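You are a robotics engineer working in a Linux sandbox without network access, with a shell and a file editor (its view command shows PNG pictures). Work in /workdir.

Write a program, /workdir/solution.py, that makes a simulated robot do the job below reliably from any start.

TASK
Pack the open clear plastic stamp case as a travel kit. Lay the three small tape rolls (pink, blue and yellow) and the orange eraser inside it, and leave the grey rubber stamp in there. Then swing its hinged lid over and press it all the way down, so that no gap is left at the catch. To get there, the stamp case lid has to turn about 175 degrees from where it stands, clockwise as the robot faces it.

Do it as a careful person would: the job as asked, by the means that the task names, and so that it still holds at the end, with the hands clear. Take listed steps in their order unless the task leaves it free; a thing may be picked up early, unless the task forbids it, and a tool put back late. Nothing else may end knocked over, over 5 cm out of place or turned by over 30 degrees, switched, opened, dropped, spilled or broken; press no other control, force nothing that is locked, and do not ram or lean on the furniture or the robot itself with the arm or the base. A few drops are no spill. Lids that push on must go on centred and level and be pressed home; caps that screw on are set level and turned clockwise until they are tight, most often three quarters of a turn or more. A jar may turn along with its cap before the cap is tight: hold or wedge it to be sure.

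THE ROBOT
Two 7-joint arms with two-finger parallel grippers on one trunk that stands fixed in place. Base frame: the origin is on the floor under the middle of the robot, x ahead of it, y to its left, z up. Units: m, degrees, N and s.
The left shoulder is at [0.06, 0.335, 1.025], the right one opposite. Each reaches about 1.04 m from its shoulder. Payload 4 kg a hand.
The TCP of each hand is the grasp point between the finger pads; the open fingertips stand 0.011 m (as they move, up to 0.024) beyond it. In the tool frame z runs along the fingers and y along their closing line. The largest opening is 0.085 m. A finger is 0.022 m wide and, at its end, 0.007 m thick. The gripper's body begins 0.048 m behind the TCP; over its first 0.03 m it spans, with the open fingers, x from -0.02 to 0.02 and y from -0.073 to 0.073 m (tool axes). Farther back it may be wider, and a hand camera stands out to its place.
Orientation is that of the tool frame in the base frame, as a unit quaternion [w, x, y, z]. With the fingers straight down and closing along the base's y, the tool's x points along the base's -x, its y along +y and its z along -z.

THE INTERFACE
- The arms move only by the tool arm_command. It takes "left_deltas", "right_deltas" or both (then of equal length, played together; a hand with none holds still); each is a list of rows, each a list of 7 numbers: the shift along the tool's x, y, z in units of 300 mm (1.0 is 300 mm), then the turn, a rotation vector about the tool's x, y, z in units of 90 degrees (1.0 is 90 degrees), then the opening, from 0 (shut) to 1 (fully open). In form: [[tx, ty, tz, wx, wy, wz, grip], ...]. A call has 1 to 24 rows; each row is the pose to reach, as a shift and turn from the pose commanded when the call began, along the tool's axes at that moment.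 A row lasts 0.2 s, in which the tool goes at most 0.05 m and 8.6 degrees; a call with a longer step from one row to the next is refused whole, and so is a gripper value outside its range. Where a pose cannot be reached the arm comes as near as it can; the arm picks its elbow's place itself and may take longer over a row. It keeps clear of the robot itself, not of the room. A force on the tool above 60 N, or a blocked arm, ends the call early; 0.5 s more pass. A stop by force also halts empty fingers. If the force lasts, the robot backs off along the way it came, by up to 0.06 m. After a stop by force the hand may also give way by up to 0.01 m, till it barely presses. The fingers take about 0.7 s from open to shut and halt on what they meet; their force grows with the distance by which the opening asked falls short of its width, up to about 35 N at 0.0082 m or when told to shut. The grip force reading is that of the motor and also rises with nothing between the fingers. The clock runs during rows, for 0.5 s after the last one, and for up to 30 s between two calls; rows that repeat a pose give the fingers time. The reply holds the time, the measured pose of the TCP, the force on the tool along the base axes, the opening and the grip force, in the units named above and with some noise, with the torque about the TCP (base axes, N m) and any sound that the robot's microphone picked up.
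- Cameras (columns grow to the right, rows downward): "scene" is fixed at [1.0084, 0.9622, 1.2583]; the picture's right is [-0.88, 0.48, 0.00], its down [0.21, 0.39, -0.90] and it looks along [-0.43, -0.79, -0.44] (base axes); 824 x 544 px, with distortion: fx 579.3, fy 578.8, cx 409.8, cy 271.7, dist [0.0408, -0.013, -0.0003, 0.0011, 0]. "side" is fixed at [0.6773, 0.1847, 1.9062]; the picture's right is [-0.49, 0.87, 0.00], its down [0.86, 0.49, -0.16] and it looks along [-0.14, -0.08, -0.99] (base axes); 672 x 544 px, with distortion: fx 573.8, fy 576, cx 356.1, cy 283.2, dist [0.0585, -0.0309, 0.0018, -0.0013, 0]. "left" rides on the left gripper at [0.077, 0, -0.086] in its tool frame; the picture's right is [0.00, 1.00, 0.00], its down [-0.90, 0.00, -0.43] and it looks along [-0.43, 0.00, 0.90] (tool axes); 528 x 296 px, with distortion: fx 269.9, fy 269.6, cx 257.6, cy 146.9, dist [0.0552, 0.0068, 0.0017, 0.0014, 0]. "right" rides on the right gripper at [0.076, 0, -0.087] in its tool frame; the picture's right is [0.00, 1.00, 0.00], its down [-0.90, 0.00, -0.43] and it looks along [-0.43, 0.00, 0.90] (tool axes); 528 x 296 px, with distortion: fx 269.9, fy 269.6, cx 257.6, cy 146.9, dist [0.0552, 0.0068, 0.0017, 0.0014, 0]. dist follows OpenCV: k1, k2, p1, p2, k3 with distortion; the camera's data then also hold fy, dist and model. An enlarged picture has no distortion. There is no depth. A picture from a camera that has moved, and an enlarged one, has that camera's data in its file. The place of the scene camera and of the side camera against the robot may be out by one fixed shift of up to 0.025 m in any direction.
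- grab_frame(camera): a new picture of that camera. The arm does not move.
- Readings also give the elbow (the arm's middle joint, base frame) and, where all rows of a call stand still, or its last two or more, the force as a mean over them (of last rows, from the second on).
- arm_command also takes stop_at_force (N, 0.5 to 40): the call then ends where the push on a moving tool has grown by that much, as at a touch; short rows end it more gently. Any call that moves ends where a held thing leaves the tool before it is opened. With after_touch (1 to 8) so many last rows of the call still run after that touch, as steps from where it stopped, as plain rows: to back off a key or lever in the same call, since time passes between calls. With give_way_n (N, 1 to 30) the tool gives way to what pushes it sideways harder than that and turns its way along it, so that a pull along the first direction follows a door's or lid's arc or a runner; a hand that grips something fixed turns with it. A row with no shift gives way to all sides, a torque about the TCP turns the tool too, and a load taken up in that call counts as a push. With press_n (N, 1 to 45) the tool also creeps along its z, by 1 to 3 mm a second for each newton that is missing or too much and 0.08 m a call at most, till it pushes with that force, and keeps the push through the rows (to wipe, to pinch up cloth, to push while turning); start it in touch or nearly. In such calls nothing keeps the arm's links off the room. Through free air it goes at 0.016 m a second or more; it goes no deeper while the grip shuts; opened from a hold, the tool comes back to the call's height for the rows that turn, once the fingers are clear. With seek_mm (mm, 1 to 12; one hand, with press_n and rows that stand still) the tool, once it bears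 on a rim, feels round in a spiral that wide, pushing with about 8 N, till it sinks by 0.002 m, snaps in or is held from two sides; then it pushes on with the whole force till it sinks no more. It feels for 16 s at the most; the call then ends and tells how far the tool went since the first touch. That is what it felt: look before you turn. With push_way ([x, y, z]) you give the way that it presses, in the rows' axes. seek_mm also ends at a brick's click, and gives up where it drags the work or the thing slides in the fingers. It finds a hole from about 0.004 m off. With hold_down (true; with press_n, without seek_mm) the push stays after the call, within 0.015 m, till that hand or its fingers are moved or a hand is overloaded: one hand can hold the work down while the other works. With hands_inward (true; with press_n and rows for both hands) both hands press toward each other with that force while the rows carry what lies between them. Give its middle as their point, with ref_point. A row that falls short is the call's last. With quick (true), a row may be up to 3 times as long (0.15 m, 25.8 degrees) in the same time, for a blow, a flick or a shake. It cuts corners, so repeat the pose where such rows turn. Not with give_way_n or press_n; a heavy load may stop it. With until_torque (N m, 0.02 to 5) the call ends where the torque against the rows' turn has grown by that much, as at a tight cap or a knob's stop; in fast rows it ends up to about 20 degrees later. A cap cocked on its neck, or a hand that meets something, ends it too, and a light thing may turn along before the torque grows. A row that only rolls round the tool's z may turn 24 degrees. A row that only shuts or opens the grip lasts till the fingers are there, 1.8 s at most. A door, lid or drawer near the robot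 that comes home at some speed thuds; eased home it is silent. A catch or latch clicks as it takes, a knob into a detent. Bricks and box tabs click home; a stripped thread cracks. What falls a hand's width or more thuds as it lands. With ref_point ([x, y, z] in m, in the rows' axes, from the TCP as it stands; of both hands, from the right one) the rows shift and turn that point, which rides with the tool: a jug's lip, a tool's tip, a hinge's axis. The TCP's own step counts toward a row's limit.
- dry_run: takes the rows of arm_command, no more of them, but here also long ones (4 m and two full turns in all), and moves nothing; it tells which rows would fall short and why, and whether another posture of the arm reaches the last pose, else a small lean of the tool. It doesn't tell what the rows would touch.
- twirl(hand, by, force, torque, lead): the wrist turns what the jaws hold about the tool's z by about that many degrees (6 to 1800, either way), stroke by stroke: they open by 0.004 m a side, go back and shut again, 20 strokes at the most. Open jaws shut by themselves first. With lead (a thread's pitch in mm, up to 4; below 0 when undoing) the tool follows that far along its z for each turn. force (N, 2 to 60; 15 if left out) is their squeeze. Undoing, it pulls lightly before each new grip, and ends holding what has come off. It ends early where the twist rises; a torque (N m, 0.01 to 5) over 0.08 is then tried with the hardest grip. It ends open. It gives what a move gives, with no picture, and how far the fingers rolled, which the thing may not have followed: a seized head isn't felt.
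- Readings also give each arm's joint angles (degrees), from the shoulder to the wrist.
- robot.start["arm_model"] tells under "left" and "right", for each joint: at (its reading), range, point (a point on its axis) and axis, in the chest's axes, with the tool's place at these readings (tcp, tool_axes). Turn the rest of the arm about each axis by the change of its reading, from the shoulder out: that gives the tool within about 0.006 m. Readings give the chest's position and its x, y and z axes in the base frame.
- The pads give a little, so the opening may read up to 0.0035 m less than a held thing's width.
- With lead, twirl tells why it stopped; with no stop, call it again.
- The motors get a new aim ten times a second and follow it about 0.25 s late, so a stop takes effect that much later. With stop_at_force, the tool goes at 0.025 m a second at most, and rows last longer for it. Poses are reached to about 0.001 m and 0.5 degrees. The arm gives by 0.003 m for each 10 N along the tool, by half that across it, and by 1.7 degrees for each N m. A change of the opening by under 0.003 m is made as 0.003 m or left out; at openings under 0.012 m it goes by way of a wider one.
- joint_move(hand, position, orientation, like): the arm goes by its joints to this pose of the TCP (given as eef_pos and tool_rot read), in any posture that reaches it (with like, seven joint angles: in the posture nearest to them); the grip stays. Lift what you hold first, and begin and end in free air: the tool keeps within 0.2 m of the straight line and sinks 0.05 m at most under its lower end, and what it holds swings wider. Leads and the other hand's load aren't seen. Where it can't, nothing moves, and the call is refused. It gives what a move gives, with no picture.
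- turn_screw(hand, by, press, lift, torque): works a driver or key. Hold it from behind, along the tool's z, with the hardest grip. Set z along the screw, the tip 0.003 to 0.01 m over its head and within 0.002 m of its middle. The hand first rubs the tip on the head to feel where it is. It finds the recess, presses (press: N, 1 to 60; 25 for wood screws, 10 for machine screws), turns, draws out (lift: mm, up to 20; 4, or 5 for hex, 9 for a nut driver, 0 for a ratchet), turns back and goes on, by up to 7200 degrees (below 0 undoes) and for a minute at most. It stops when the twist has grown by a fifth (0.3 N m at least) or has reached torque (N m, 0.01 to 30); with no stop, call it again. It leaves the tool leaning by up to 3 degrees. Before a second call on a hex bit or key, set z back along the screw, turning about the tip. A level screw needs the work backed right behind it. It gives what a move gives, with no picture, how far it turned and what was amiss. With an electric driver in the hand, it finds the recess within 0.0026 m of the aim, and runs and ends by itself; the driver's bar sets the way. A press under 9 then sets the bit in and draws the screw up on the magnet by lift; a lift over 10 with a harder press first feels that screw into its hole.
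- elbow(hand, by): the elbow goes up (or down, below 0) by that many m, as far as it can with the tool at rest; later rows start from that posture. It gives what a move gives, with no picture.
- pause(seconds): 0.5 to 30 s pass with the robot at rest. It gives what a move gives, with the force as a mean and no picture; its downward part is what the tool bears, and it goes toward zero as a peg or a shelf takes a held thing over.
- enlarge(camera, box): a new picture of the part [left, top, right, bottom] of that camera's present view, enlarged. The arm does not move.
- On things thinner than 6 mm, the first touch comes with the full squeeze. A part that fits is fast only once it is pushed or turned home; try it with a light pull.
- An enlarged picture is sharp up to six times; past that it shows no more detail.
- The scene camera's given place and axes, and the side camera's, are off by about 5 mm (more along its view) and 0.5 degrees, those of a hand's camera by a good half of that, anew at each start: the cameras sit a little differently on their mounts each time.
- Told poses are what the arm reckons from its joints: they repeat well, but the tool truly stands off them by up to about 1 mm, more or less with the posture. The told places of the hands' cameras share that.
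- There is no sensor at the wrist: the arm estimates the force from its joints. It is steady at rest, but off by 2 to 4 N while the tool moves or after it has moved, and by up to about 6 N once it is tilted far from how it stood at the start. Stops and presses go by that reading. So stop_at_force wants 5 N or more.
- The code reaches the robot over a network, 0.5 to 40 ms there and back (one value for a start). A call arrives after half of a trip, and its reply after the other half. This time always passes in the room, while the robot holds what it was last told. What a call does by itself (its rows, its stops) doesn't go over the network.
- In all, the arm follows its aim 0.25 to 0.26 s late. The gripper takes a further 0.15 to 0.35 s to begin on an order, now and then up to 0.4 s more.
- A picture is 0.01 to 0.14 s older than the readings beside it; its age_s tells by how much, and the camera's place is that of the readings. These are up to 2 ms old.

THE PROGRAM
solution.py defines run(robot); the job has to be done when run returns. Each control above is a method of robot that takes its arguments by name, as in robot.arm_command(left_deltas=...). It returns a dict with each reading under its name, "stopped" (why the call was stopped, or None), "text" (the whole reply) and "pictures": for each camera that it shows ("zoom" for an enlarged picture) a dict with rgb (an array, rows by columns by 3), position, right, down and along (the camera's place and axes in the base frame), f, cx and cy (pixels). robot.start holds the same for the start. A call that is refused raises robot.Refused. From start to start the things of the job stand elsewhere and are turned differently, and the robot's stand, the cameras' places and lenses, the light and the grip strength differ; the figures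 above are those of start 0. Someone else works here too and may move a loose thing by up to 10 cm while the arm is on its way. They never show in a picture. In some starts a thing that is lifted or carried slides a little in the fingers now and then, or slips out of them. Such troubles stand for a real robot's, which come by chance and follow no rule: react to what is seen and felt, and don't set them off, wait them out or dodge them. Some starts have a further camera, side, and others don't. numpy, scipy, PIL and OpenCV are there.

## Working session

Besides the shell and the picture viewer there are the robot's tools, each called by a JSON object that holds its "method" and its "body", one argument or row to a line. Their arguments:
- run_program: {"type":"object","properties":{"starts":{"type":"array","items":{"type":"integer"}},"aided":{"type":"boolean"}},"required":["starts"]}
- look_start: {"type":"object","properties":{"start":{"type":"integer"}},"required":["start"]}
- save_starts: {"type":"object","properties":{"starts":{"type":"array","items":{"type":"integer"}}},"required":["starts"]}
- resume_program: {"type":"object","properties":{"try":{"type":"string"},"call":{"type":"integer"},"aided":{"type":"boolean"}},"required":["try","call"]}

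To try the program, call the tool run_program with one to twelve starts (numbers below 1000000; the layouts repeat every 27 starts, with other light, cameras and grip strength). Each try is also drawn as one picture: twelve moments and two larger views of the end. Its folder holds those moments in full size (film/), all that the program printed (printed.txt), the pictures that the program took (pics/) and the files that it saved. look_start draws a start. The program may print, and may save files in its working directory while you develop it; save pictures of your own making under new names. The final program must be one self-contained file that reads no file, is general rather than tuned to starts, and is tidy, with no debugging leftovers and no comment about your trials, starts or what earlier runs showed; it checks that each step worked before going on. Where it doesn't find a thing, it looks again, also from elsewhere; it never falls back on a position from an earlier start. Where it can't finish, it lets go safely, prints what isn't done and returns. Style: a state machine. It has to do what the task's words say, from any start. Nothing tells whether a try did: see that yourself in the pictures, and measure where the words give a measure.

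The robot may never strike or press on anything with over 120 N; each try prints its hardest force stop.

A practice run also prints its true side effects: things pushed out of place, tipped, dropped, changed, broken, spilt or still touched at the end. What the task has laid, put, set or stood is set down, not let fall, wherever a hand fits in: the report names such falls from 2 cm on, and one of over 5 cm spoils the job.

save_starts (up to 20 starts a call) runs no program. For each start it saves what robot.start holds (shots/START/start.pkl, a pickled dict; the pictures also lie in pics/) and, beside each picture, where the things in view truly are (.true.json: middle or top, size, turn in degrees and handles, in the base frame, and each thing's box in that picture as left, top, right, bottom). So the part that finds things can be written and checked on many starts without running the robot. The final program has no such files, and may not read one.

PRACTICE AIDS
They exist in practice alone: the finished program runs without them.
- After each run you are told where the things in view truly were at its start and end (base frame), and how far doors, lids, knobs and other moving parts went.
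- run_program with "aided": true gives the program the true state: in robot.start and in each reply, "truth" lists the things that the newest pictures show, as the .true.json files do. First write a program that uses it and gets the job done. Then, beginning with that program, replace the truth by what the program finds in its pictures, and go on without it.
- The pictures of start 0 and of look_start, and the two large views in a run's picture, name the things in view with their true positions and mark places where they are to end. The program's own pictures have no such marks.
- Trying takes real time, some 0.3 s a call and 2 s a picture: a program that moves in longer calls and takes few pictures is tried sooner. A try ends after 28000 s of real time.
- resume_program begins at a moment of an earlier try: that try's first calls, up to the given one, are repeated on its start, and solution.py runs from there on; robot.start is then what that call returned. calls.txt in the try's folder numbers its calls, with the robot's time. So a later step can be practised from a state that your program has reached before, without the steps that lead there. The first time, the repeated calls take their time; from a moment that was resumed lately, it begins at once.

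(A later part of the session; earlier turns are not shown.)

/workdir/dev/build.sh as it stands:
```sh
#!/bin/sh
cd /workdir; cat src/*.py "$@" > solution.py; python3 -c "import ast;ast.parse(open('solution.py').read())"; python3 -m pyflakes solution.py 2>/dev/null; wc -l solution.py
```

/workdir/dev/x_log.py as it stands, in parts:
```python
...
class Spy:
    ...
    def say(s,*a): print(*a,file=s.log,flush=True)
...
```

{"method": "run_program", "body": {
  "starts": [324,325,326,50012,50013,50014,50015,50016,50017,50018,50019,50020]
}}

```text
start 324: the program ran to its end; ended at 227 s after 126 calls; force stops 0; side effects: none; picture: runs/024_start324/film.png
truly, at the start (base frame, m): washi tape roll middle [0.591, -0.216, 0.767], turned 157.0 degrees; stamp case top [0.733, 0.198, 0.766], turned -101.0 degrees; washi tape roll middle [0.644, 0.427, 0.767], turned -82.0 degrees; washi tape roll middle [0.688, 0.002, 0.767], turned 48.0 degrees; eraser middle [0.697, 0.588, 0.766], turned 81.0 degrees; stamp case lid middle [0.769, 0.38, 0.791], turned to 175.0 degrees (shut 0.0, open 175.0)
truly, at the end (base frame, m): washi tape roll middle [0.74, 0.245, 0.773], turned -169.0 degrees; stamp case top [0.742, 0.198, 0.766], turned -103.0 degrees; washi tape roll middle [0.793, 0.159, 0.774], turned -99.0 degrees; washi tape roll middle [0.683, 0.175, 0.772], turned 37.0 degrees; eraser middle [0.805, 0.239, 0.772], turned 9.0 degrees; stamp case lid middle [0.742, 0.198, 0.783], turned to -0.0 degrees (shut 0.0, open 175.0)
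truly, parts that move: stamp case lid turns from 0 (shut) to 175 (open) degrees: 175 at the start, -0 to 175 on the way, -0 at the end; journal front pages turns from 0 (shut) to 183 (open) degrees: 180.8 at the start, 180.8 to 180.8 on the way, 180.8 at the end; pink clip jaw turns from 0 (shut) to 34 (open) degrees: 11.9 at the start, 11.9 to 11.9 on the way, 11.9 at the end; written journal page turns from 0 (shut) to 181 (open) degrees: -0 at the start, -0 to -0 on the way, -0 at the end; blue paint flip lid turns from 0 (shut) to 150 (open) degrees: -0 at the start, -0 to -0 on the way, -0 at the end
Done: the case is packed and shut.

start 325: the program ran to its end; ended at 234 s after 126 calls; force stops 0; side effects: none; picture: runs/024_start325/film.png
truly, at the start (base frame, m): washi tape roll middle [0.726, -0.239, 0.767], turned 120.0 degrees; stamp case top [0.706, 0.003, 0.764], turned -162.0 degrees; washi tape roll middle [0.626, 0.399, 0.767], turned -33.0 degrees; washi tape roll middle [0.76, -0.441, 0.767], turned -15.0 degrees; eraser middle [0.618, 0.235, 0.766], turned -91.0 degrees; stamp case lid middle [0.883, 0.059, 0.789], turned to 175.0 degrees (shut 0.0, open 175.0)
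truly, at the end (base frame, m): washi tape roll middle [0.673, -0.057, 0.771], turned 119.0 degrees; stamp case top [0.708, -0.007, 0.764], turned -165.0 degrees; washi tape roll middle [0.761, -0.043, 0.771], turned -65.0 degrees; washi tape roll middle [0.712, 0.012, 0.771], turned 20.0 degrees; eraser middle [0.65, 0.028, 0.77], turned -75.0 degrees; stamp case lid middle [0.707, -0.007, 0.781], turned to -0.0 degrees (shut 0.0, open 175.0)
truly, parts that move: stamp case lid turns from 0 (shut) to 175 (open) degrees: 175 at the start, -0 to 175 on the way, -0 at the end; journal front pages turns from 0 (shut) to 183 (open) degrees: 180.8 at the start, 180.8 to 180.8 on the way, 180.8 at the end; written journal page turns from 0 (shut) to 181 (open) degrees: -0 at the start, -0 to -0 on the way, -0 at the end; blank journal page turns from 0 (shut) to 181 (open) degrees: -0 at the start, -0 to -0 on the way, -0 at the end; pink clip jaw turns from 0 (shut) to 34 (open) degrees: 11.9 at the start, 11.9 to 11.9 on the way, 11.9 at the end; blue paint flip lid turns from 0 (shut) to 150 (open) degrees: -0 at the start, -0 to -0 on the way, -0 at the end
Done: the case is packed and shut.

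start 326: the program ran to its end; ended at 236 s after 133 calls; force stops 0; side effects: none; picture: runs/024_start326/film.png
truly, at the start (base frame, m): washi tape roll middle [0.691, -0.288, 0.767], turned 40.0 degrees; stamp case top [0.668, 0.096, 0.764], turned -176.0 degrees; washi tape roll middle [0.68, 0.391, 0.767], turned -1.0 degrees; washi tape roll middle [0.707, -0.139, 0.767], turned 177.0 degrees; eraser middle [0.588, 0.298, 0.766], turned -157.0 degrees; stamp case lid middle [0.853, 0.11, 0.789], turned to 175.0 degrees (shut 0.0, open 175.0)
truly, at the end (base frame, m): washi tape roll middle [0.719, 0.128, 0.771], turned 67.0 degrees; stamp case top [0.664, 0.109, 0.764], turned -172.0 degrees; washi tape roll middle [0.613, 0.142, 0.771], turned -19.0 degrees; washi tape roll middle [0.629, 0.067, 0.771], turned -174.0 degrees; eraser middle [0.713, 0.059, 0.77], turned 166.0 degrees; stamp case lid middle [0.664, 0.109, 0.781], turned to -0.0 degrees (shut 0.0, open 175.0)
truly, parts that move: stamp case lid turns from 0 (shut) to 175 (open) degrees: 175 at the start, -0 to 175 on the way, -0 at the end; journal front pages turns from 0 (shut) to 183 (open) degrees: 180.8 at the start, 180.8 to 180.8 on the way, 180.8 at the end; pink clip jaw turns from 0 (shut) to 34 (open) degrees: 11.9 at the start, 11.9 to 11.9 on the way, 11.9 at the end; written journal page turns from 0 (shut) to 181 (open) degrees: -0 at the start, -0 to -0 on the way, -0 at the end
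PICK_UP: the eraser has been moved
Done: the case is packed and shut.

start 50012: the program ran to its end; ended at 220 s after 125 calls; force stops 0; side effects: none; picture: runs/024_start50012/film.png
truly, at the start (base frame, m): washi tape roll middle [0.731, -0.058, 0.767], turned 29.0 degrees; stamp case top [0.708, 0.141, 0.764], turned 168.0 degrees; washi tape roll middle [0.668, 0.331, 0.767], turned -118.0 degrees; washi tape roll middle [0.696, -0.152, 0.767], turned -168.0 degrees; eraser middle [0.782, 0.536, 0.766], turned 175.0 degrees; stamp case lid middle [0.89, 0.103, 0.789], turned to 175.0 degrees (shut 0.0, open 175.0)
truly, at the end (base frame, m): washi tape roll middle [0.657, 0.118, 0.771], turned 23.0 degrees; stamp case top [0.71, 0.154, 0.764], turned 171.0 degrees; washi tape roll middle [0.668, 0.197, 0.771], turned -124.0 degrees; washi tape roll middle [0.749, 0.103, 0.771], turned -152.0 degrees; eraser middle [0.752, 0.16, 0.77], turned 171.0 degrees; stamp case lid middle [0.709, 0.154, 0.781], turned to -0.0 degrees (shut 0.0, open 175.0)
truly, parts that move: stamp case lid turns from 0 (shut) to 175 (open) degrees: 175 at the start, -0 to 175 on the way, -0 at the end; journal front pages turns from 0 (shut) to 183 (open) degrees: 180.8 at the start, 180.8 to 180.8 on the way, 180.8 at the end; pink clip jaw turns from 0 (shut) to 34 (open) degrees: 11.9 at the start, 11.9 to 11.9 on the way, 11.9 at the end; written journal page turns from 0 (shut) to 181 (open) degrees: -0 at the start, -0 to -0 on the way, -0 at the end; blank journal page turns from 0 (shut) to 181 (open) degrees: -0 at the start, -0 to -0 on the way, -0 at the end; blue paint flip lid turns from 0 (shut) to 150 (open) degrees: -0 at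 the start, -0 to -0 on the way, -0 at the end
Done: the case is packed and shut.

start 50013: the program ran to its end; ended at 208 s after 119 calls; force stops 0; side effects: none; picture: runs/024_start50013/film.png
truly, at the start (base frame, m): washi tape roll middle [0.693, 0.021, 0.767], turned 141.0 degrees; stamp case top [0.7, 0.216, 0.764], turned 159.0 degrees; washi tape roll middle [0.712, 0.509, 0.767], turned 88.0 degrees; washi tape roll middle [0.799, -0.059, 0.767], turned 43.0 degrees; eraser middle [0.629, 0.621, 0.766], turned -90.0 degrees; stamp case lid middle [0.874, 0.151, 0.789], turned to 175.0 degrees (shut 0.0, open 175.0)
truly, at the end (base frame, m): washi tape roll middle [0.646, 0.205, 0.771], turned 143.0 degrees; stamp case top [0.702, 0.229, 0.764], turned 162.0 degrees; washi tape roll middle [0.737, 0.175, 0.771], turned 60.0 degrees; washi tape roll middle [0.671, 0.281, 0.771], turned 46.0 degrees; eraser middle [0.693, 0.197, 0.77], turned -108.0 degrees; stamp case lid middle [0.702, 0.229, 0.781], turned to -0.0 degrees (shut 0.0, open 175.0)
truly, parts that move: stamp case lid turns from 0 (shut) to 175 (open) degrees: 175 at the start, -0 to 175 on the way, -0 at the end; journal front pages turns from 0 (shut) to 183 (open) degrees: 180.8 at the start, 180.8 to 180.8 on the way, 180.8 at the end; pink clip jaw turns from 0 (shut) to 34 (open) degrees: 11.9 at the start, 11.9 to 11.9 on the way, 11.9 at the end; written journal page turns from 0 (shut) to 181 (open) degrees: -0 at the start, -0 to -0 on the way, -0 at the end; blank journal page turns from 0 (shut) to 181 (open) degrees: -0 at the start, -0 to -0 on the way, -0 at the end; blue paint flip lid turns from 0 (shut) to 150 (open) degrees: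 -0 at the start, -0 to -0 on the way, -0 at the end
Done: the case is packed and shut.

start 50014: the program ran to its end; ended at 228 s after 125 calls; force stops 0; side effects: none; picture: runs/024_start50014/film.png
truly, at the start (base frame, m): washi tape roll middle [0.612, -0.351, 0.767], turned 55.0 degrees; stamp case top [0.696, -0.048, 0.764], turned 69.0 degrees; washi tape roll middle [0.669, 0.279, 0.767], turned -109.0 degrees; washi tape roll middle [0.642, -0.529, 0.767], turned -41.0 degrees; eraser middle [0.655, 0.163, 0.766], turned 125.0 degrees; stamp case lid middle [0.631, -0.222, 0.789], turned to 175.0 degrees (shut 0.0, open 175.0)
truly, at the end (base frame, m): washi tape roll middle [0.647, -0.08, 0.771], turned 49.0 degrees; stamp case top [0.7, -0.049, 0.764], turned 72.0 degrees; washi tape roll middle [0.705, -0.085, 0.771], turned -125.0 degrees; washi tape roll middle [0.657, 0.001, 0.771], turned -32.0 degrees; eraser middle [0.759, -0.018, 0.77], turned 162.0 degrees; stamp case lid middle [0.7, -0.048, 0.781], turned to -0.0 degrees (shut 0.0, open 175.0)
truly, parts that move: stamp case lid turns from 0 (shut) to 175 (open) degrees: 175 at the start, -0 to 175 on the way, -0 at the end; journal front pages turns from 0 (shut) to 183 (open) degrees: 180.8 at the start, 180.8 to 180.8 on the way, 180.8 at the end; written journal page turns from 0 (shut) to 181 (open) degrees: -0 at the start, -0 to -0 on the way, -0 at the end; pink clip jaw turns from 0 (shut) to 34 (open) degrees: 11.9 at the start, 11.9 to 11.9 on the way, 11.9 at the end
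Done: the case is packed and shut.

start 50015: the program ran to its end; ended at 285 s after 168 calls; force stops 0; side effects: none; picture: runs/024_start50015/film.png
truly, at the start (base frame, m): washi tape roll middle [0.778, -0.334, 0.767], turned -151.0 degrees; stamp case top [0.718, -0.053, 0.766], turned -103.0 degrees; washi tape roll middle [0.66, 0.272, 0.767], turned -45.0 degrees; washi tape roll middle [0.603, -0.41, 0.767], turned 168.0 degrees; eraser middle [0.786, 0.249, 0.766], turned -178.0 degrees; stamp case lid middle [0.76, 0.128, 0.791], turned to 175.0 degrees (shut 0.0, open 175.0)
truly, at the end (base frame, m): washi tape roll middle [0.779, -0.106, 0.774], turned -171.0 degrees; stamp case top [0.73, -0.054, 0.766], turned -104.0 degrees; washi tape roll middle [0.664, -0.08, 0.772], turned -69.0 degrees; washi tape roll middle [0.724, -0.012, 0.773], turned 149.0 degrees; eraser middle [0.786, -0.026, 0.772], turned 120.0 degrees; stamp case lid middle [0.73, -0.054, 0.783], turned to -0.0 degrees (shut 0.0, open 175.0)
truly, parts that move: stamp case lid turns from 0 (shut) to 175 (open) degrees: 175 at the start, -0 to 175 on the way, -0 at the end; journal front pages turns from 0 (shut) to 183 (open) degrees: 180.8 at the start, 180.8 to 180.8 on the way, 180.8 at the end; written journal page turns from 0 (shut) to 181 (open) degrees: -0 at the start, -0 to -0 on the way, -0 at the end; pink clip jaw turns from 0 (shut) to 34 (open) degrees: 11.9 at the start, 11.9 to 11.9 on the way, 11.9 at the end
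PICK_UP: the eraser has been moved
Done: the case is packed and shut.

start 50016: the program ran to its end; ended at 286 s after 177 calls; force stops 0; side effects: none; picture: runs/024_start50016/film.png
truly, at the start (base frame, m): washi tape roll middle [0.691, -0.277, 0.767], turned -98.0 degrees; stamp case top [0.69, 0.132, 0.764], turned -12.0 degrees; washi tape roll middle [0.604, 0.531, 0.767], turned -47.0 degrees; washi tape roll middle [0.77, -0.289, 0.767], turned 9.0 degrees; eraser middle [0.744, 0.456, 0.766], turned 78.0 degrees; stamp case lid middle [0.508, 0.17, 0.789], turned to 175.0 degrees (shut 0.0, open 175.0); cling stamp middle [0.632, 0.069, 0.765], turned -10.0 degrees
truly, at the end (base frame, m): washi tape roll middle [0.726, 0.088, 0.771], turned -93.0 degrees; stamp case top [0.691, 0.137, 0.764], turned -12.0 degrees; washi tape roll middle [0.743, 0.166, 0.771], turned -53.0 degrees; washi tape roll middle [0.686, 0.155, 0.771], turned -4.0 degrees; eraser middle [0.643, 0.18, 0.77], turned 77.0 degrees; stamp case lid middle [0.692, 0.137, 0.781], turned to -0.0 degrees (shut 0.0, open 175.0)
truly, parts that move: stamp case lid turns from 0 (shut) to 175 (open) degrees: 175 at the start, -0 to 175 on the way, -0 at the end; journal front pages turns from 0 (shut) to 183 (open) degrees: 180.8 at the start, 180.8 to 180.8 on the way, 180.8 at the end; pink clip jaw turns from 0 (shut) to 34 (open) degrees: 11.9 at the start, 11.9 to 11.9 on the way, 11.9 at the end; written journal page turns from 0 (shut) to 181 (open) degrees: -0 at the start, -0 to -0 on the way, -0 at the end
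PICK_UP: the eraser slipped out of the fingers
PICK_UP: the fingers did not get hold of the blue roll
CARRY: the yellow roll slipped out of the fingers
Done: the case is packed and shut.

start 50017: the program ran to its end; ended at 268 s after 158 calls; force stops 0; side effects: none; picture: runs/024_start50017/film.png
truly, at the start (base frame, m): washi tape roll middle [0.839, -0.113, 0.767], turned -169.0 degrees; stamp case top [0.737, 0.105, 0.764], turned -47.0 degrees; washi tape roll middle [0.697, 0.505, 0.767], turned 32.0 degrees; washi tape roll middle [0.786, -0.318, 0.767], turned 159.0 degrees; eraser middle [0.693, 0.336, 0.766], turned 20.0 degrees; stamp case lid middle [0.612, 0.241, 0.789], turned to 175.0 degrees (shut 0.0, open 175.0)
truly, at the end (base frame, m): washi tape roll middle [0.807, 0.117, 0.771], turned -160.0 degrees; stamp case top [0.739, 0.11, 0.764], turned -48.0 degrees; washi tape roll middle [0.741, 0.047, 0.771], turned 10.0 degrees; washi tape roll middle [0.716, 0.111, 0.771], turned -151.0 degrees; eraser middle [0.737, 0.17, 0.77], turned 20.0 degrees; stamp case lid middle [0.739, 0.109, 0.781], turned to -0.0 degrees (shut 0.0, open 175.0)
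truly, parts that move: stamp case lid turns from 0 (shut) to 175 (open) degrees: 175 at the start, -0 to 175 on the way, -0 at the end; journal front pages turns from 0 (shut) to 183 (open) degrees: 180.8 at the start, 180.8 to 180.8 on the way, 180.8 at the end; pink clip jaw turns from 0 (shut) to 34 (open) degrees: 11.9 at the start, 11.9 to 11.9 on the way, 11.9 at the end; written journal page turns from 0 (shut) to 181 (open) degrees: -0 at the start, -0 to -0 on the way, -0 at the end; blank journal page turns from 0 (shut) to 181 (open) degrees: -0 at the start, -0 to -0 on the way, -0 at the end
CARRY: the blue roll slipped out of the fingers
PICK_UP: the blue roll is no longer there
Done: the case is packed and shut.

start 50018: the program ran to its end; ended at 230 s after 125 calls; force stops 0; side effects: none; picture: runs/024_start50018/film.png
truly, at the start (base frame, m): washi tape roll middle [0.63, -0.112, 0.767], turned 92.0 degrees; stamp case top [0.682, 0.178, 0.764], turned 116.0 degrees; washi tape roll middle [0.722, 0.401, 0.767], turned -113.0 degrees; washi tape roll middle [0.622, -0.329, 0.767], turned 87.0 degrees; eraser middle [0.586, 0.48, 0.766], turned 31.0 degrees; stamp case lid middle [0.764, 0.012, 0.789], turned to 175.0 degrees (shut 0.0, open 175.0)
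truly, at the end (base frame, m): washi tape roll middle [0.681, 0.118, 0.771], turned 85.0 degrees; stamp case top [0.693, 0.179, 0.764], turned 117.0 degrees; washi tape roll middle [0.718, 0.237, 0.771], turned -126.0 degrees; washi tape roll middle [0.63, 0.181, 0.771], turned 122.0 degrees; eraser middle [0.714, 0.173, 0.77], turned -41.0 degrees; stamp case lid middle [0.692, 0.18, 0.781], turned to -0.0 degrees (shut 0.0, open 175.0)
truly, parts that move: stamp case lid turns from 0 (shut) to 175 (open) degrees: 175 at the start, -0 to 175 on the way, -0 at the end; journal front pages turns from 0 (shut) to 183 (open) degrees: 180.8 at the start, 180.8 to 180.8 on the way, 180.8 at the end; written journal page turns from 0 (shut) to 181 (open) degrees: -0 at the start, -0 to -0 on the way, -0 at the end
Done: the case is packed and shut.

start 50019: the program ran to its end; ended at 235 s after 130 calls; force stops 0; side effects: none; picture: runs/024_start50019/film.png
truly, at the start (base frame, m): washi tape roll middle [0.749, -0.452, 0.767], turned -73.0 degrees; stamp case top [0.728, -0.108, 0.766], turned 13.0 degrees; washi tape roll middle [0.683, 0.359, 0.767], turned 138.0 degrees; washi tape roll middle [0.8, -0.345, 0.767], turned 27.0 degrees; eraser middle [0.579, 0.037, 0.766], turned 115.0 degrees; stamp case lid middle [0.547, -0.151, 0.787], turned to 175.0 degrees (shut 0.0, open 175.0)
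truly, at the end (base frame, m): washi tape roll middle [0.768, -0.064, 0.774], turned -58.0 degrees; stamp case top [0.728, -0.115, 0.766], turned 14.0 degrees; washi tape roll middle [0.706, -0.135, 0.773], turned 101.0 degrees; washi tape roll middle [0.787, -0.141, 0.774], turned 43.0 degrees; eraser middle [0.683, -0.076, 0.771], turned 149.0 degrees; stamp case lid middle [0.729, -0.115, 0.783], turned to -0.0 degrees (shut 0.0, open 175.0)
truly, parts that move: stamp case lid turns from 0 (shut) to 175 (open) degrees: 175 at the start, -0 to 175 on the way, -0 at the end; journal front pages turns from 0 (shut) to 183 (open) degrees: 180.8 at the start, 180.8 to 180.8 on the way, 180.8 at the end; written journal page turns from 0 (shut) to 181 (open) degrees: -0 at the start, -0 to -0 on the way, -0 at the end; blank journal page turns from 0 (shut) to 181 (open) degrees: -0 at the start, -0 to -0 on the way, -0 at the end; pink clip jaw turns from 0 (shut) to 34 (open) degrees: 11.9 at the start, 11.9 to 11.9 on the way, 11.9 at the end
Done: the case is packed and shut.

start 50020: the program ran to its end; ended at 237 s after 136 calls; force stops 0; side effects: none; picture: runs/024_start50020/film.png
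truly, at the start (base frame, m): washi tape roll middle [0.711, -0.364, 0.767], turned -155.0 degrees; stamp case top [0.714, -0.125, 0.764], turned 0.0 degrees; washi tape roll middle [0.725, 0.287, 0.767], turned -75.0 degrees; washi tape roll middle [0.628, -0.316, 0.767], turned 97.0 degrees; eraser middle [0.746, 0.376, 0.766], turned -166.0 degrees; stamp case lid middle [0.529, -0.124, 0.789], turned to 175.0 degrees (shut 0.0, open 175.0)
truly, at the end (base frame, m): washi tape roll middle [0.667, -0.092, 0.771], turned -132.0 degrees; stamp case top [0.715, -0.131, 0.764], turned 0.0 degrees; washi tape roll middle [0.764, -0.092, 0.771], turned -83.0 degrees; washi tape roll middle [0.763, -0.171, 0.771], turned 122.0 degrees; eraser middle [0.701, -0.149, 0.77], turned 157.0 degrees; stamp case lid middle [0.716, -0.131, 0.781], turned to -0.0 degrees (shut 0.0, open 175.0)
truly, parts that move: stamp case lid turns from 0 (shut) to 175 (open) degrees: 175 at the start, -0 to 175 on the way, -0 at the end; journal front pages turns from 0 (shut) to 183 (open) degrees: 180.8 at the start, 180.8 to 180.8 on the way, 180.8 at the end; written journal page turns from 0 (shut) to 181 (open) degrees: -0 at the start, -0 to -0 on the way, -0 at the end
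PICK_UP: the yellow roll is no longer there
Done: the case is packed and shut.
```

```bash
cd /workdir && ls runs/024_start50016/pics | grep png | tr '\n' ' '; grep grab_frame runs/024_start50016/calls.txt | tr '\n' ';'; python3 - <<'E'
import glob,cv2,numpy as np
F=[f for f in sorted(glob.glob('/workdir/runs/024_start50016/pics/*.png')) if not f.split('/')[-1].startswith('000')]
ims=[]
for f in F[7:16]:
    i=cv2.resize(cv2.imread(f),(422,237)); cv2.putText(i,f.split('/')[-1],(4,14),0,0.5,(0,255,0),1); ims.append(i)
cv2.imwrite('/workdir/pics/m.png',np.vstack([np.hstack(ims[k:k+3]) for k in (0,3,6)]))
E
```

```text
000_left.png 000_right.png 000_scene.png 000_side.png 005_left.png 017_left.png 019_left.png 026_left.png 037_left.png 040_left.png 046_left.png 054_left.png 061_left.png 063_left.png 070_left.png 080_left.png 084_right.png 091_right.png 099_right.png 107_left.png 109_left.png 115_left.png 122_left.png 130_left.png 135_right.png 141_right.png 154_left.png 157_left.png 159_left.png 164_left.png 171_left.png 178_left.png 181_left.png 198_left.png 209_left.png 3 21.0 s grab_frame;13 34.2 s grab_frame;15 37.0 s grab_frame;21 44.0 s grab_frame;30 55.1 s grab_frame;32 58.0 s grab_frame;37 64.5 s grab_frame;43 73.8 s grab_frame;49 80.0 s grab_frame;51 83.5 s grab_frame;57 89.2 s grab_frame;65 99.2 s grab_frame;68 106.1 s grab_frame;74 111.8 s grab_frame;80 122.0 s grab_frame;87 133.2 s grab_frame;89 136.7 s grab_frame;94 142.1 s grab_frame;100 152.1 s grab_frame;107 159.8 s grab_frame;111 167.3 s grab_frame;117 173.0 s grab_frame;128 194.4 s grab_frame;130 197.2 s grab_frame;132 198.4 s grab_frame;137 204.7 s grab_frame;143 211.4 s grab_frame;150 219.1 s grab_frame;152 222.4 s grab_frame;166 269.6 s grab_frame;176 282.8 s grab_frame;
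```

View /workdir/pics/m.png

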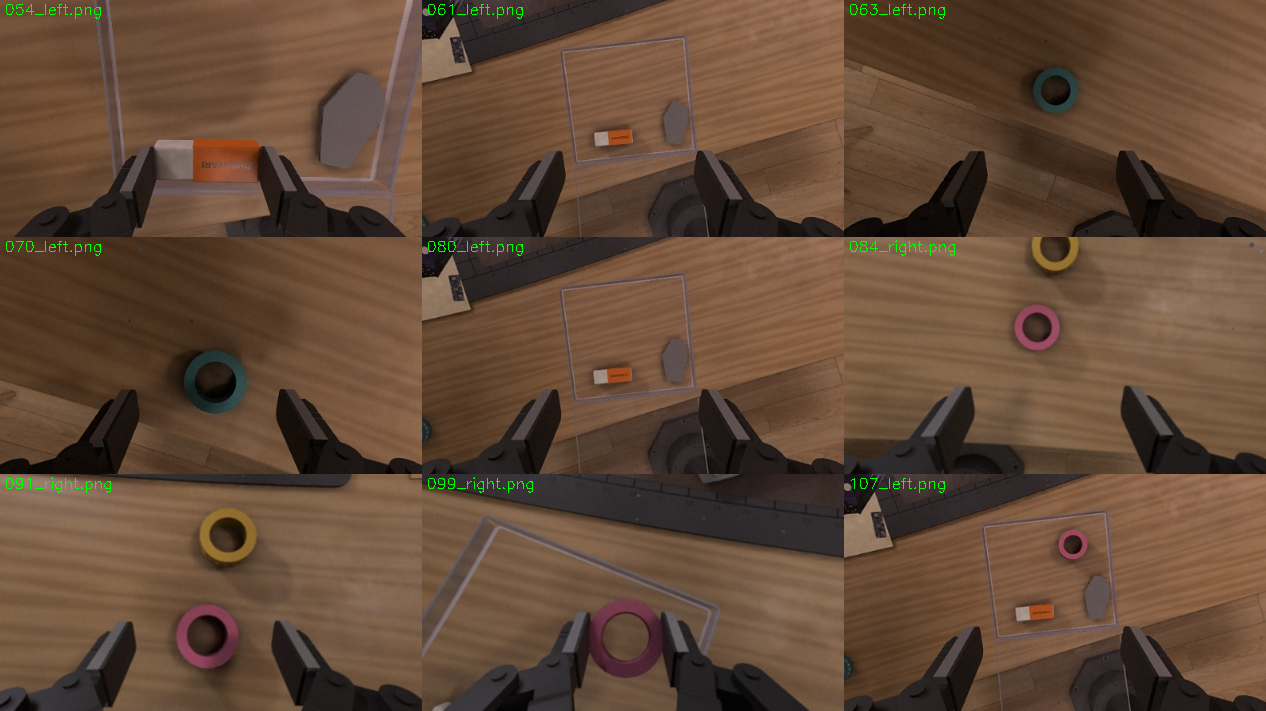

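{"method": "run_program", "body": {
  "starts": [270011,270024,270025,270026,270017,270021,270022,270006,270004,270019,270020,270000]
}}

```text
start 270011: the program ran to its end; ended at 275 s after 159 calls; force stops 0; side effects: none; picture: runs/025_start270011/film.png
truly, at the start (base frame, m): washi tape roll middle [0.778, -0.334, 0.767], turned -151.0 degrees; stamp case top [0.718, -0.053, 0.766], turned -103.0 degrees; washi tape roll middle [0.66, 0.272, 0.767], turned -45.0 degrees; washi tape roll middle [0.603, -0.41, 0.767], turned 168.0 degrees; eraser middle [0.786, 0.249, 0.766], turned -178.0 degrees; stamp case lid middle [0.76, 0.128, 0.791], turned to 175.0 degrees (shut 0.0, open 175.0)
truly, at the end (base frame, m): washi tape roll middle [0.773, -0.094, 0.774], turned -142.0 degrees; stamp case top [0.725, -0.05, 0.766], turned -104.0 degrees; washi tape roll middle [0.659, -0.071, 0.772], turned -70.0 degrees; washi tape roll middle [0.719, -0.003, 0.773], turned 165.0 degrees; eraser middle [0.783, -0.023, 0.772], turned 166.0 degrees; stamp case lid middle [0.724, -0.051, 0.783], turned to -0.0 degrees (shut 0.0, open 175.0)
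truly, parts that move: stamp case lid turns from 0 (shut) to 175 (open) degrees: 175 at the start, -0 to 175 on the way, -0 at the end; journal front pages turns from 0 (shut) to 183 (open) degrees: 180.8 at the start, 180.8 to 180.8 on the way, 180.8 at the end; written journal page turns from 0 (shut) to 181 (open) degrees: -0 at the start, -0 to -0 on the way, -0 at the end; blank journal page turns from 0 (shut) to 181 (open) degrees: -0 at the start, -0 to -0 on the way, -0 at the end; pink clip jaw turns from 0 (shut) to 34 (open) degrees: 11.9 at the start, 11.9 to 11.9 on the way, 11.9 at the end
Done: the case is packed and shut.

start 270024: the program ran to its end; ended at 282 s after 171 calls; force stops 0; side effects: none; picture: runs/025_start270024/film.png
truly, at the start (base frame, m): washi tape roll middle [0.642, -0.227, 0.767], turned -68.0 degrees; stamp case top [0.776, 0.013, 0.766], turned -55.0 degrees; washi tape roll middle [0.658, 0.347, 0.767], turned 4.0 degrees; washi tape roll middle [0.724, -0.423, 0.767], turned 56.0 degrees; eraser middle [0.822, 0.214, 0.766], turned 74.0 degrees; stamp case lid middle [0.67, 0.166, 0.787], turned to 175.0 degrees (shut 0.0, open 175.0)
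truly, at the end (base frame, m): washi tape roll middle [0.84, 0.024, 0.774], turned -55.0 degrees; stamp case top [0.779, 0.02, 0.766], turned -57.0 degrees; washi tape roll middle [0.788, 0.083, 0.773], turned -5.0 degrees; washi tape roll middle [0.745, 0.042, 0.773], turned 69.0 degrees; eraser middle [0.783, -0.045, 0.772], turned 32.0 degrees; stamp case lid middle [0.779, 0.02, 0.783], turned to -0.0 degrees (shut 0.0, open 175.0)
truly, parts that move: stamp case lid turns from 0 (shut) to 175 (open) degrees: 175 at the start, -0 to 175 on the way, -0 at the end; journal front pages turns from 0 (shut) to 183 (open) degrees: 180.8 at the start, 180.8 to 180.8 on the way, 180.8 at the end; written journal page turns from 0 (shut) to 181 (open) degrees: -0 at the start, -0 to -0 on the way, -0 at the end; pink clip jaw turns from 0 (shut) to 34 (open) degrees: 11.9 at the start, 11.9 to 11.9 on the way, 11.9 at the end; blank journal page turns from 0 (shut) to 181 (open) degrees: -0 at the start, -0 to -0 on the way, -0 at the end
CARRY: the yellow roll slipped out of the fingers
Done: the case is packed and shut.

start 270025: the program ran to its end; ended at 326 s after 189 calls; force stops 0; side effects: none; picture: runs/025_start270025/film.png
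truly, at the start (base frame, m): washi tape roll middle [0.62, -0.092, 0.767], turned -118.0 degrees; stamp case top [0.725, 0.237, 0.766], turned -69.0 degrees; washi tape roll middle [0.612, 0.48, 0.767], turned 72.0 degrees; washi tape roll middle [0.746, -0.114, 0.767], turned 83.0 degrees; eraser middle [0.703, 0.607, 0.766], turned -140.0 degrees; stamp case lid middle [0.659, 0.411, 0.787], turned to 175.0 degrees (shut 0.0, open 175.0)
truly, at the end (base frame, m): washi tape roll middle [0.708, 0.281, 0.773], turned -59.0 degrees; stamp case top [0.736, 0.247, 0.766], turned -72.0 degrees; washi tape roll middle [0.791, 0.227, 0.774], turned 134.0 degrees; washi tape roll middle [0.777, 0.298, 0.774], turned 163.0 degrees; eraser middle [0.704, 0.189, 0.771], turned -162.0 degrees; stamp case lid middle [0.736, 0.246, 0.783], turned to -0.0 degrees (shut 0.0, open 175.0)
truly, parts that move: stamp case lid turns from 0 (shut) to 175 (open) degrees: 175 at the start, -0 to 175 on the way, -0 at the end; journal front pages turns from 0 (shut) to 183 (open) degrees: 180.8 at the start, 180.8 to 180.8 on the way, 180.8 at the end; pink clip jaw turns from 0 (shut) to 34 (open) degrees: 11.9 at the start, 11.9 to 11.9 on the way, 11.9 at the end; written journal page turns from 0 (shut) to 181 (open) degrees: -0 at the start, -0 to -0 on the way, -0 at the end
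PICK_UP: the blue roll has been moved
Done: the case is packed and shut.

start 270026: the program ran to its end; ended at 264 s after 154 calls; force stops 0; side effects: none; picture: runs/025_start270026/film.png
truly, at the start (base frame, m): washi tape roll middle [0.789, -0.239, 0.767], turned 11.0 degrees; stamp case top [0.764, 0.028, 0.766], turned -142.0 degrees; washi tape roll middle [0.824, 0.29, 0.767], turned 99.0 degrees; washi tape roll middle [0.832, -0.403, 0.767], turned -28.0 degrees; eraser middle [0.789, 0.213, 0.766], turned 62.0 degrees; stamp case lid middle [0.911, 0.141, 0.791], turned to 175.0 degrees (shut 0.0, open 175.0)
truly, at the end (base frame, m): washi tape roll middle [0.84, 0.019, 0.774], turned 32.0 degrees; stamp case top [0.772, 0.02, 0.766], turned -144.0 degrees; washi tape roll middle [0.703, 0.027, 0.772], turned 93.0 degrees; washi tape roll middle [0.752, -0.001, 0.773], turned -24.0 degrees; eraser middle [0.786, -0.037, 0.772], turned 59.0 degrees; stamp case lid middle [0.771, 0.02, 0.783], turned to -0.0 degrees (shut 0.0, open 175.0)
truly, parts that move: stamp case lid turns from 0 (shut) to 175 (open) degrees: 175 at the start, -0 to 175 on the way, -0 at the end; journal front pages turns from 0 (shut) to 183 (open) degrees: 180.8 at the start, 180.8 to 180.8 on the way, 180.8 at the end; pink clip jaw turns from 0 (shut) to 34 (open) degrees: 11.9 at the start, 11.9 to 11.9 on the way, 11.9 at the end; written journal page turns from 0 (shut) to 181 (open) degrees: -0 at the start, -0 to -0 on the way, -0 at the end; blue paint flip lid turns from 0 (shut) to 150 (open) degrees: -0 at the start, -0 to -0 on the way, -0 at the end
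Done: the case is packed and shut.

start 270017: the program ran to its end; ended at 212 s after 120 calls; force stops 0; side effects: none; picture: runs/025_start270017/film.png
truly, at the start (base frame, m): washi tape roll middle [0.206, -0.646, 0.767], turned 172.0 degrees; stamp case top [0.495, -0.356, 0.764], turned 142.0 degrees; washi tape roll middle [0.58, -0.189, 0.767], turned -14.0 degrees; washi tape roll middle [0.11, -0.663, 0.767], turned 28.0 degrees; eraser middle [0.724, -0.219, 0.766], turned 45.0 degrees; stamp case lid middle [0.642, -0.47, 0.789], turned to 175.0 degrees (shut 0.0, open 175.0); pen cap middle [0.401, -0.775, 0.769], turned -175.0 degrees
truly, at the end (base frame, m): washi tape roll middle [0.486, -0.286, 0.771], turned -147.0 degrees; stamp case top [0.502, -0.347, 0.764], turned 147.0 degrees; washi tape roll middle [0.442, -0.353, 0.771], turned -34.0 degrees; washi tape roll middle [0.533, -0.342, 0.771], turned 123.0 degrees; eraser middle [0.517, -0.411, 0.77], turned 34.0 degrees; stamp case lid middle [0.501, -0.347, 0.781], turned to -0.0 degrees (shut 0.0, open 175.0); stamp case middle [0.502, -0.347, 0.77], turned 147.0 degrees; cling stamp middle [0.579, -0.309, 0.765], turned 148.0 degrees
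truly, parts that move: stamp case lid turns from 0 (shut) to 175 (open) degrees: 175 at the start, -0 to 175 on the way, -0 at the end; journal front pages turns from 0 (shut) to 183 (open) degrees: 180.8 at the start, 180.8 to 180.8 on the way, 180.8 at the end; pink clip jaw turns from 0 (shut) to 34 (open) degrees: 11.9 at the start, 11.9 to 11.9 on the way, 11.9 at the end; written journal page turns from 0 (shut) to 181 (open) degrees: -0 at the start, -0 to -0 on the way, -0 at the end
Done: the case is packed and shut.

start 270021: the program ran to its end; ended at 237 s after 125 calls; force stops 0; side effects: none; picture: runs/025_start270021/film.png
truly, at the start (base frame, m): washi tape roll middle [0.633, -0.215, 0.767], turned 154.0 degrees; stamp case top [0.676, 0.169, 0.764], turned 80.0 degrees; washi tape roll middle [0.636, 0.475, 0.767], turned -18.0 degrees; washi tape roll middle [0.789, -0.236, 0.767], turned 155.0 degrees; eraser middle [0.703, 0.557, 0.766], turned 53.0 degrees; stamp case lid middle [0.643, -0.014, 0.789], turned to 175.0 degrees (shut 0.0, open 175.0)
truly, at the end (base frame, m): washi tape roll middle [0.641, 0.124, 0.771], turned -165.0 degrees; stamp case top [0.687, 0.166, 0.764], turned 80.0 degrees; washi tape roll middle [0.742, 0.196, 0.771], turned -34.0 degrees; washi tape roll middle [0.657, 0.22, 0.771], turned -164.0 degrees; eraser middle [0.697, 0.129, 0.77], turned 80.0 degrees; stamp case lid middle [0.687, 0.166, 0.781], turned to -0.0 degrees (shut 0.0, open 175.0)
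truly, parts that move: stamp case lid turns from 0 (shut) to 175 (open) degrees: 175 at the start, -0 to 175 on the way, -0 at the end; journal front pages turns from 0 (shut) to 183 (open) degrees: 180.8 at the start, 180.8 to 180.8 on the way, 180.8 at the end; pink clip jaw turns from 0 (shut) to 34 (open) degrees: 11.9 at the start, 11.9 to 11.9 on the way, 11.9 at the end; written journal page turns from 0 (shut) to 181 (open) degrees: -0 at the start, -0 to -0 on the way, -0 at the end
Done: the case is packed and shut.

start 270022: the program ran to its end; ended at 230 s after 124 calls; force stops 0; side effects: none; picture: runs/025_start270022/film.png
truly, at the start (base frame, m): washi tape roll middle [0.714, -0.335, 0.767], turned -114.0 degrees; stamp case top [0.685, -0.136, 0.764], turned -70.0 degrees; washi tape roll middle [0.62, 0.18, 0.767], turned -144.0 degrees; washi tape roll middle [0.772, -0.437, 0.767], turned -120.0 degrees; eraser middle [0.762, 0.377, 0.766], turned -57.0 degrees; stamp case lid middle [0.621, 0.038, 0.789], turned to 175.0 degrees (shut 0.0, open 175.0)
truly, at the end (base frame, m): washi tape roll middle [0.76, -0.141, 0.771], turned -98.0 degrees; stamp case top [0.699, -0.129, 0.764], turned -72.0 degrees; washi tape roll middle [0.686, -0.112, 0.771], turned -140.0 degrees; washi tape roll middle [0.737, -0.073, 0.771], turned -107.0 degrees; eraser middle [0.668, -0.183, 0.77], turned -50.0 degrees; stamp case lid middle [0.699, -0.13, 0.781], turned to -0.0 degrees (shut 0.0, open 175.0)
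truly, parts that move: stamp case lid turns from 0 (shut) to 175 (open) degrees: 175 at the start, -0 to 175 on the way, -0 at the end; journal front pages turns from 0 (shut) to 183 (open) degrees: 180.8 at the start, 180.8 to 180.8 on the way, 180.8 at the end; written journal page turns from 0 (shut) to 181 (open) degrees: -0 at the start, -0 to -0 on the way, -0 at the end; pink clip jaw turns from 0 (shut) to 34 (open) degrees: 11.9 at the start, 11.9 to 11.9 on the way, 11.9 at the end; blue paint flip lid turns from 0 (shut) to 150 (open) degrees: -0 at the start, -0 to -0 on the way, -0 at the end
Done: the case is packed and shut.

start 270006: the program ran to its end; ended at 210 s after 120 calls; force stops 0; side effects: none; picture: runs/025_start270006/film.png
truly, at the start (base frame, m): washi tape roll middle [0.81, -0.33, 0.767], turned -105.0 degrees; stamp case top [0.704, -0.091, 0.764], turned 166.0 degrees; washi tape roll middle [0.853, 0.175, 0.767], turned 154.0 degrees; washi tape roll middle [0.834, -0.262, 0.767], turned -21.0 degrees; eraser middle [0.726, 0.157, 0.766], turned -131.0 degrees; stamp case lid middle [0.884, -0.136, 0.789], turned to 175.0 degrees (shut 0.0, open 175.0)
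truly, at the end (base frame, m): washi tape roll middle [0.653, -0.11, 0.771], turned -97.0 degrees; stamp case top [0.708, -0.083, 0.764], turned 167.0 degrees; washi tape roll middle [0.672, -0.032, 0.771], turned 156.0 degrees; washi tape roll middle [0.751, -0.115, 0.771], turned -58.0 degrees; eraser middle [0.701, -0.117, 0.77], turned -103.0 degrees; stamp case lid middle [0.708, -0.083, 0.781], turned to -0.0 degrees (shut 0.0, open 175.0)
truly, parts that move: stamp case lid turns from 0 (shut) to 175 (open) degrees: 175 at the start, -0 to 175 on the way, -0 at the end; journal front pages turns from 0 (shut) to 183 (open) degrees: 180.8 at the start, 180.8 to 180.8 on the way, 180.8 at the end; written journal page turns from 0 (shut) to 181 (open) degrees: -0 at the start, -0 to -0 on the way, -0 at the end; blank journal page turns from 0 (shut) to 181 (open) degrees: -0 at the start, -0 to -0 on the way, -0 at the end; pink clip jaw turns from 0 (shut) to 34 (open) degrees: 11.9 at the start, 11.9 to 11.9 on the way, 11.9 at the end
Done: the case is packed and shut.

start 270004: the program ran to its end; ended at 215 s after 122 calls; force stops 0; side effects: none; picture: runs/025_start270004/film.png
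truly, at the start (base frame, m): washi tape roll middle [0.61, -0.348, 0.767], turned 60.0 degrees; stamp case top [0.582, 0.026, 0.767], turned -173.0 degrees; washi tape roll middle [0.594, 0.174, 0.767], turned -171.0 degrees; washi tape roll middle [0.483, -0.264, 0.767], turned 154.0 degrees; eraser middle [0.453, 0.329, 0.766], turned 115.0 degrees; stamp case lid middle [0.766, 0.05, 0.792], turned to 175.0 degrees (shut 0.0, open 175.0); cling stamp middle [0.616, 0.105, 0.766], turned -171.0 degrees; stamp case middle [0.582, 0.026, 0.773], turned -173.0 degrees
truly, at the end (base frame, m): washi tape roll middle [0.635, -0.016, 0.774], turned 81.0 degrees; stamp case top [0.584, 0.018, 0.766], turned -175.0 degrees; washi tape roll middle [0.536, 0.058, 0.772], turned -134.0 degrees; washi tape roll middle [0.543, -0.021, 0.772], turned 160.0 degrees; eraser middle [0.607, 0.037, 0.772], turned 163.0 degrees; stamp case lid middle [0.583, 0.018, 0.783], turned to -0.0 degrees (shut 0.0, open 175.0)
truly, parts that move: stamp case lid turns from 0 (shut) to 175 (open) degrees: 175 at the start, -0 to 175 on the way, -0 at the end; journal front pages turns from 0 (shut) to 183 (open) degrees: 180.8 at the start, 180.8 to 180.8 on the way, 180.8 at the end; pink clip jaw turns from 0 (shut) to 34 (open) degrees: 11.9 at the start, 11.9 to 11.9 on the way, 11.9 at the end; written journal page turns from 0 (shut) to 181 (open) degrees: -0 at the start, -0 to -0 on the way, -0 at the end; blue paint flip lid turns from 0 (shut) to 150 (open) degrees: -0 at the start, -0 to -0 on the way, -0 at the end
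Done: the case is packed and shut.

start 270019: the program ran to its end; ended at 252 s after 136 calls; force stops 0; side effects: none; picture: runs/025_start270019/film.png
truly, at the start (base frame, m): washi tape roll middle [0.594, -0.049, 0.767], turned 28.0 degrees; stamp case top [0.628, 0.137, 0.764], turned 129.0 degrees; washi tape roll middle [0.593, 0.471, 0.767], turned 124.0 degrees; washi tape roll middle [0.609, -0.224, 0.767], turned -50.0 degrees; eraser middle [0.596, 0.57, 0.766], turned 65.0 degrees; stamp case lid middle [0.746, -0.006, 0.789], turned to 175.0 degrees (shut 0.0, open 175.0)
truly, at the end (base frame, m): washi tape roll middle [0.58, 0.128, 0.771], turned 41.0 degrees; stamp case top [0.638, 0.14, 0.764], turned 131.0 degrees; washi tape roll middle [0.648, 0.2, 0.771], turned 109.0 degrees; washi tape roll middle [0.627, 0.073, 0.771], turned -32.0 degrees; eraser middle [0.658, 0.128, 0.77], turned -27.0 degrees; stamp case lid middle [0.637, 0.14, 0.781], turned to -0.0 degrees (shut 0.0, open 175.0)
truly, parts that move: stamp case lid turns from 0 (shut) to 175 (open) degrees: 175 at the start, -0 to 175 on the way, -0 at the end; journal front pages turns from 0 (shut) to 183 (open) degrees: 180.8 at the start, 180.8 to 180.8 on the way, 180.8 at the end; written journal page turns from 0 (shut) to 181 (open) degrees: -0 at the start, -0 to -0 on the way, -0 at the end
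PICK_UP: the pink roll has been moved
Done: the case is packed and shut.

start 270020: the program ran to its end; ended at 242 s after 135 calls; force stops 0; side effects: none; picture: runs/025_start270020/film.png
truly, at the start (base frame, m): washi tape roll middle [0.746, -0.596, 0.767], turned 50.0 degrees; stamp case top [0.629, -0.258, 0.764], turned -123.0 degrees; washi tape roll middle [0.661, 0.178, 0.767], turned 52.0 degrees; washi tape roll middle [0.594, -0.517, 0.767], turned -28.0 degrees; eraser middle [0.748, 0.076, 0.767], turned 10.0 degrees; stamp case lid middle [0.73, -0.102, 0.789], turned to 175.0 degrees (shut 0.0, open 175.0); cling stamp middle [0.591, -0.181, 0.765], turned -122.0 degrees
truly, at the end (base frame, m): washi tape roll middle [0.644, -0.226, 0.771], turned 36.0 degrees; stamp case top [0.637, -0.261, 0.764], turned -125.0 degrees; washi tape roll middle [0.579, -0.279, 0.771], turned 61.0 degrees; washi tape roll middle [0.656, -0.322, 0.771], turned -16.0 degrees; eraser middle [0.705, -0.248, 0.77], turned -12.0 degrees; stamp case lid middle [0.637, -0.261, 0.781], turned to -0.0 degrees (shut 0.0, open 175.0)
truly, parts that move: stamp case lid turns from 0 (shut) to 175 (open) degrees: 175 at the start, -0 to 175 on the way, -0 at the end; journal front pages turns from 0 (shut) to 183 (open) degrees: 180.8 at the start, 180.8 to 180.8 on the way, 180.8 at the end; written journal page turns from 0 (shut) to 181 (open) degrees: -0 at the start, -0 to -0 on the way, -0 at the end; blank journal page turns from 0 (shut) to 181 (open) degrees: -0 at the start, -0 to -0 on the way, -0 at the end; pink clip jaw turns from 0 (shut) to 34 (open) degrees: 11.9 at the start, 11.9 to 11.9 on the way, 11.9 at the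 end; heat tool switch slides from 0 (shut) to 12 (open) mm: 0 at the start, 0 to 0 on the way, 0 at the end
PICK_UP: the blue roll has been moved
Done: the case is packed and shut.

start 270000: the program ran to its end; ended at 239 s after 144 calls; force stops 0; side effects: none; picture: runs/025_start270000/film.png
truly, at the start (base frame, m): washi tape roll middle [0.591, -0.216, 0.767], turned 157.0 degrees; stamp case top [0.733, 0.198, 0.766], turned -101.0 degrees; washi tape roll middle [0.644, 0.427, 0.767], turned -82.0 degrees; washi tape roll middle [0.688, 0.002, 0.767], turned 48.0 degrees; eraser middle [0.697, 0.588, 0.766], turned 81.0 degrees; stamp case lid middle [0.769, 0.38, 0.791], turned to 175.0 degrees (shut 0.0, open 175.0)
truly, at the end (base frame, m): washi tape roll middle [0.74, 0.237, 0.773], turned -176.0 degrees; stamp case top [0.747, 0.199, 0.766], turned -104.0 degrees; washi tape roll middle [0.793, 0.158, 0.774], turned -99.0 degrees; washi tape roll middle [0.684, 0.178, 0.772], turned 36.0 degrees; eraser middle [0.806, 0.237, 0.773], turned 9.0 degrees; stamp case lid middle [0.747, 0.199, 0.783], turned to -0.0 degrees (shut 0.0, open 175.0)
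truly, parts that move: stamp case lid turns from 0 (shut) to 175 (open) degrees: 175 at the start, -0 to 175 on the way, -0 at the end; journal front pages turns from 0 (shut) to 183 (open) degrees: 180.8 at the start, 180.8 to 180.8 on the way, 180.8 at the end; pink clip jaw turns from 0 (shut) to 34 (open) degrees: 11.9 at the start, 11.9 to 11.9 on the way, 11.9 at the end; written journal page turns from 0 (shut) to 181 (open) degrees: -0 at the start, -0 to -0 on the way, -0 at the end; blue paint flip lid turns from 0 (shut) to 150 (open) degrees: -0 at the start, -0 to -0 on the way, -0 at the end
CARRY: the eraser slipped out of the fingers
Done: the case is packed and shut.
```

```bash
cd /workdir && python3 - <<'E'
import glob,cv2,numpy as np
ims=[]
for d in sorted(glob.glob('/workdir/runs/025_*')):
    f=sorted(glob.glob(d+'/pics/*.png'))[-1]
    i=cv2.imread(f)[10:250,104:424].copy(); i=np.clip(i*1.4,0,255).astype(np.uint8); cv2.putText(i,d.split('start')[-1],(4,14),0,0.5,(0,255,0),1); ims.append(i)
cv2.imwrite('/workdir/pics/m.png',np.vstack([np.hstack(ims[k:k+4]) for k in (0,4,8)]))
E
cat runs/02[2-5]_*/printed.txt | sed 's/pink roll\|blue roll\|yellow roll\|eraser/X/' | sort | uniq -c; echo tries with slips: $(grep -l slipped runs/02[2-5]_*/printed.txt | wc -l); echo tries with moved: $(grep -l "been moved\|no longer" runs/02[2-5]_*/printed.txt | wc -l); md5sum solution.py runs/02[2-5]_*/solution.py | cut -d' ' -f1 | uniq -c; echo no side camera: $(for d in runs/02[2-5]_*; do [ -f $d/pics/000_side.png ] || echo x; done | wc -l)
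```

```text
      7 CARRY: the X slipped out of the fingers
     48 Done: the case is packed and shut.
     10 PICK_UP: the X has been moved
      4 PICK_UP: the X is no longer there
      2 PICK_UP: the X slipped out of the fingers
      1 PICK_UP: the fingers did not get hold of the X
tries with slips: 7
tries with moved: 14
     49 ab018938eda2687996e3492dc0d2dc5a
no side camera: 0
```

View /workdir/pics/m.png

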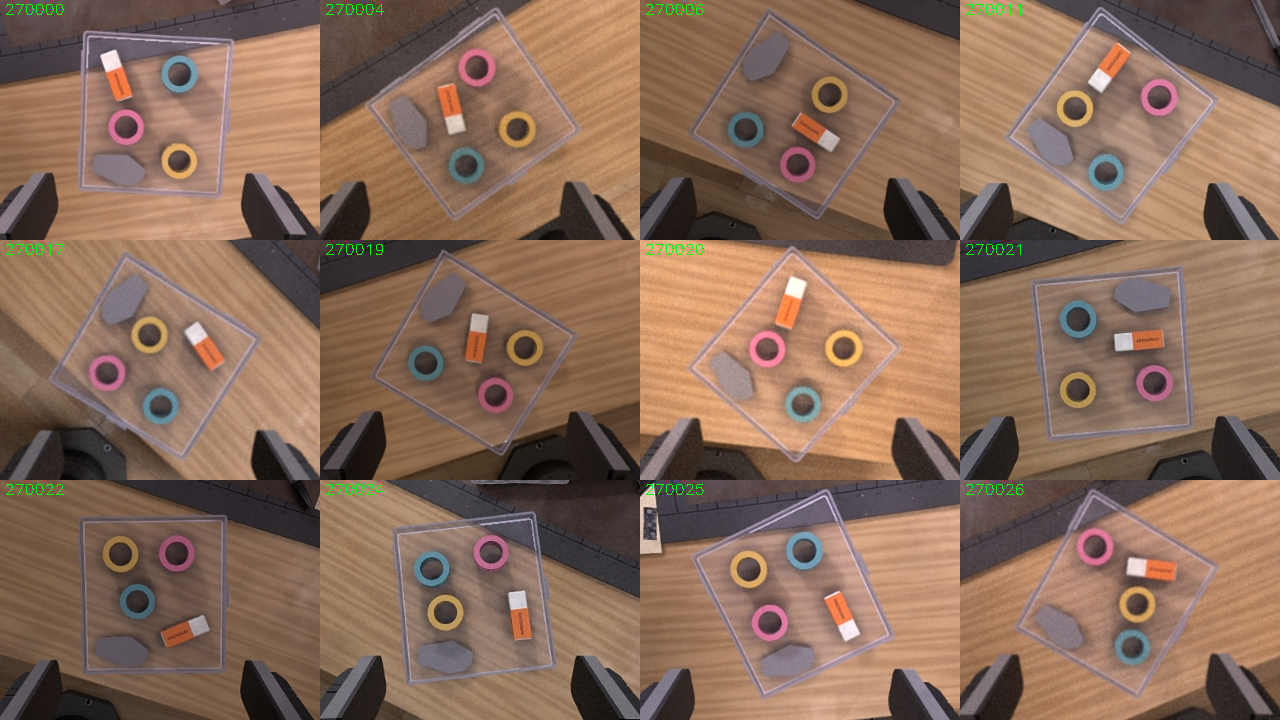

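```bash
cd /workdir && cat > dev/x_noside.py <<'E'

_run=run
def run(robot):
    robot.start['pictures'].pop('side',None)
    _run(robot)
    SPY.say('cameras',list(SPY.start['pictures']))
E
dev/build.sh dev/x_log.py dev/x_noside.py
```

```text
1761 solution.py
```

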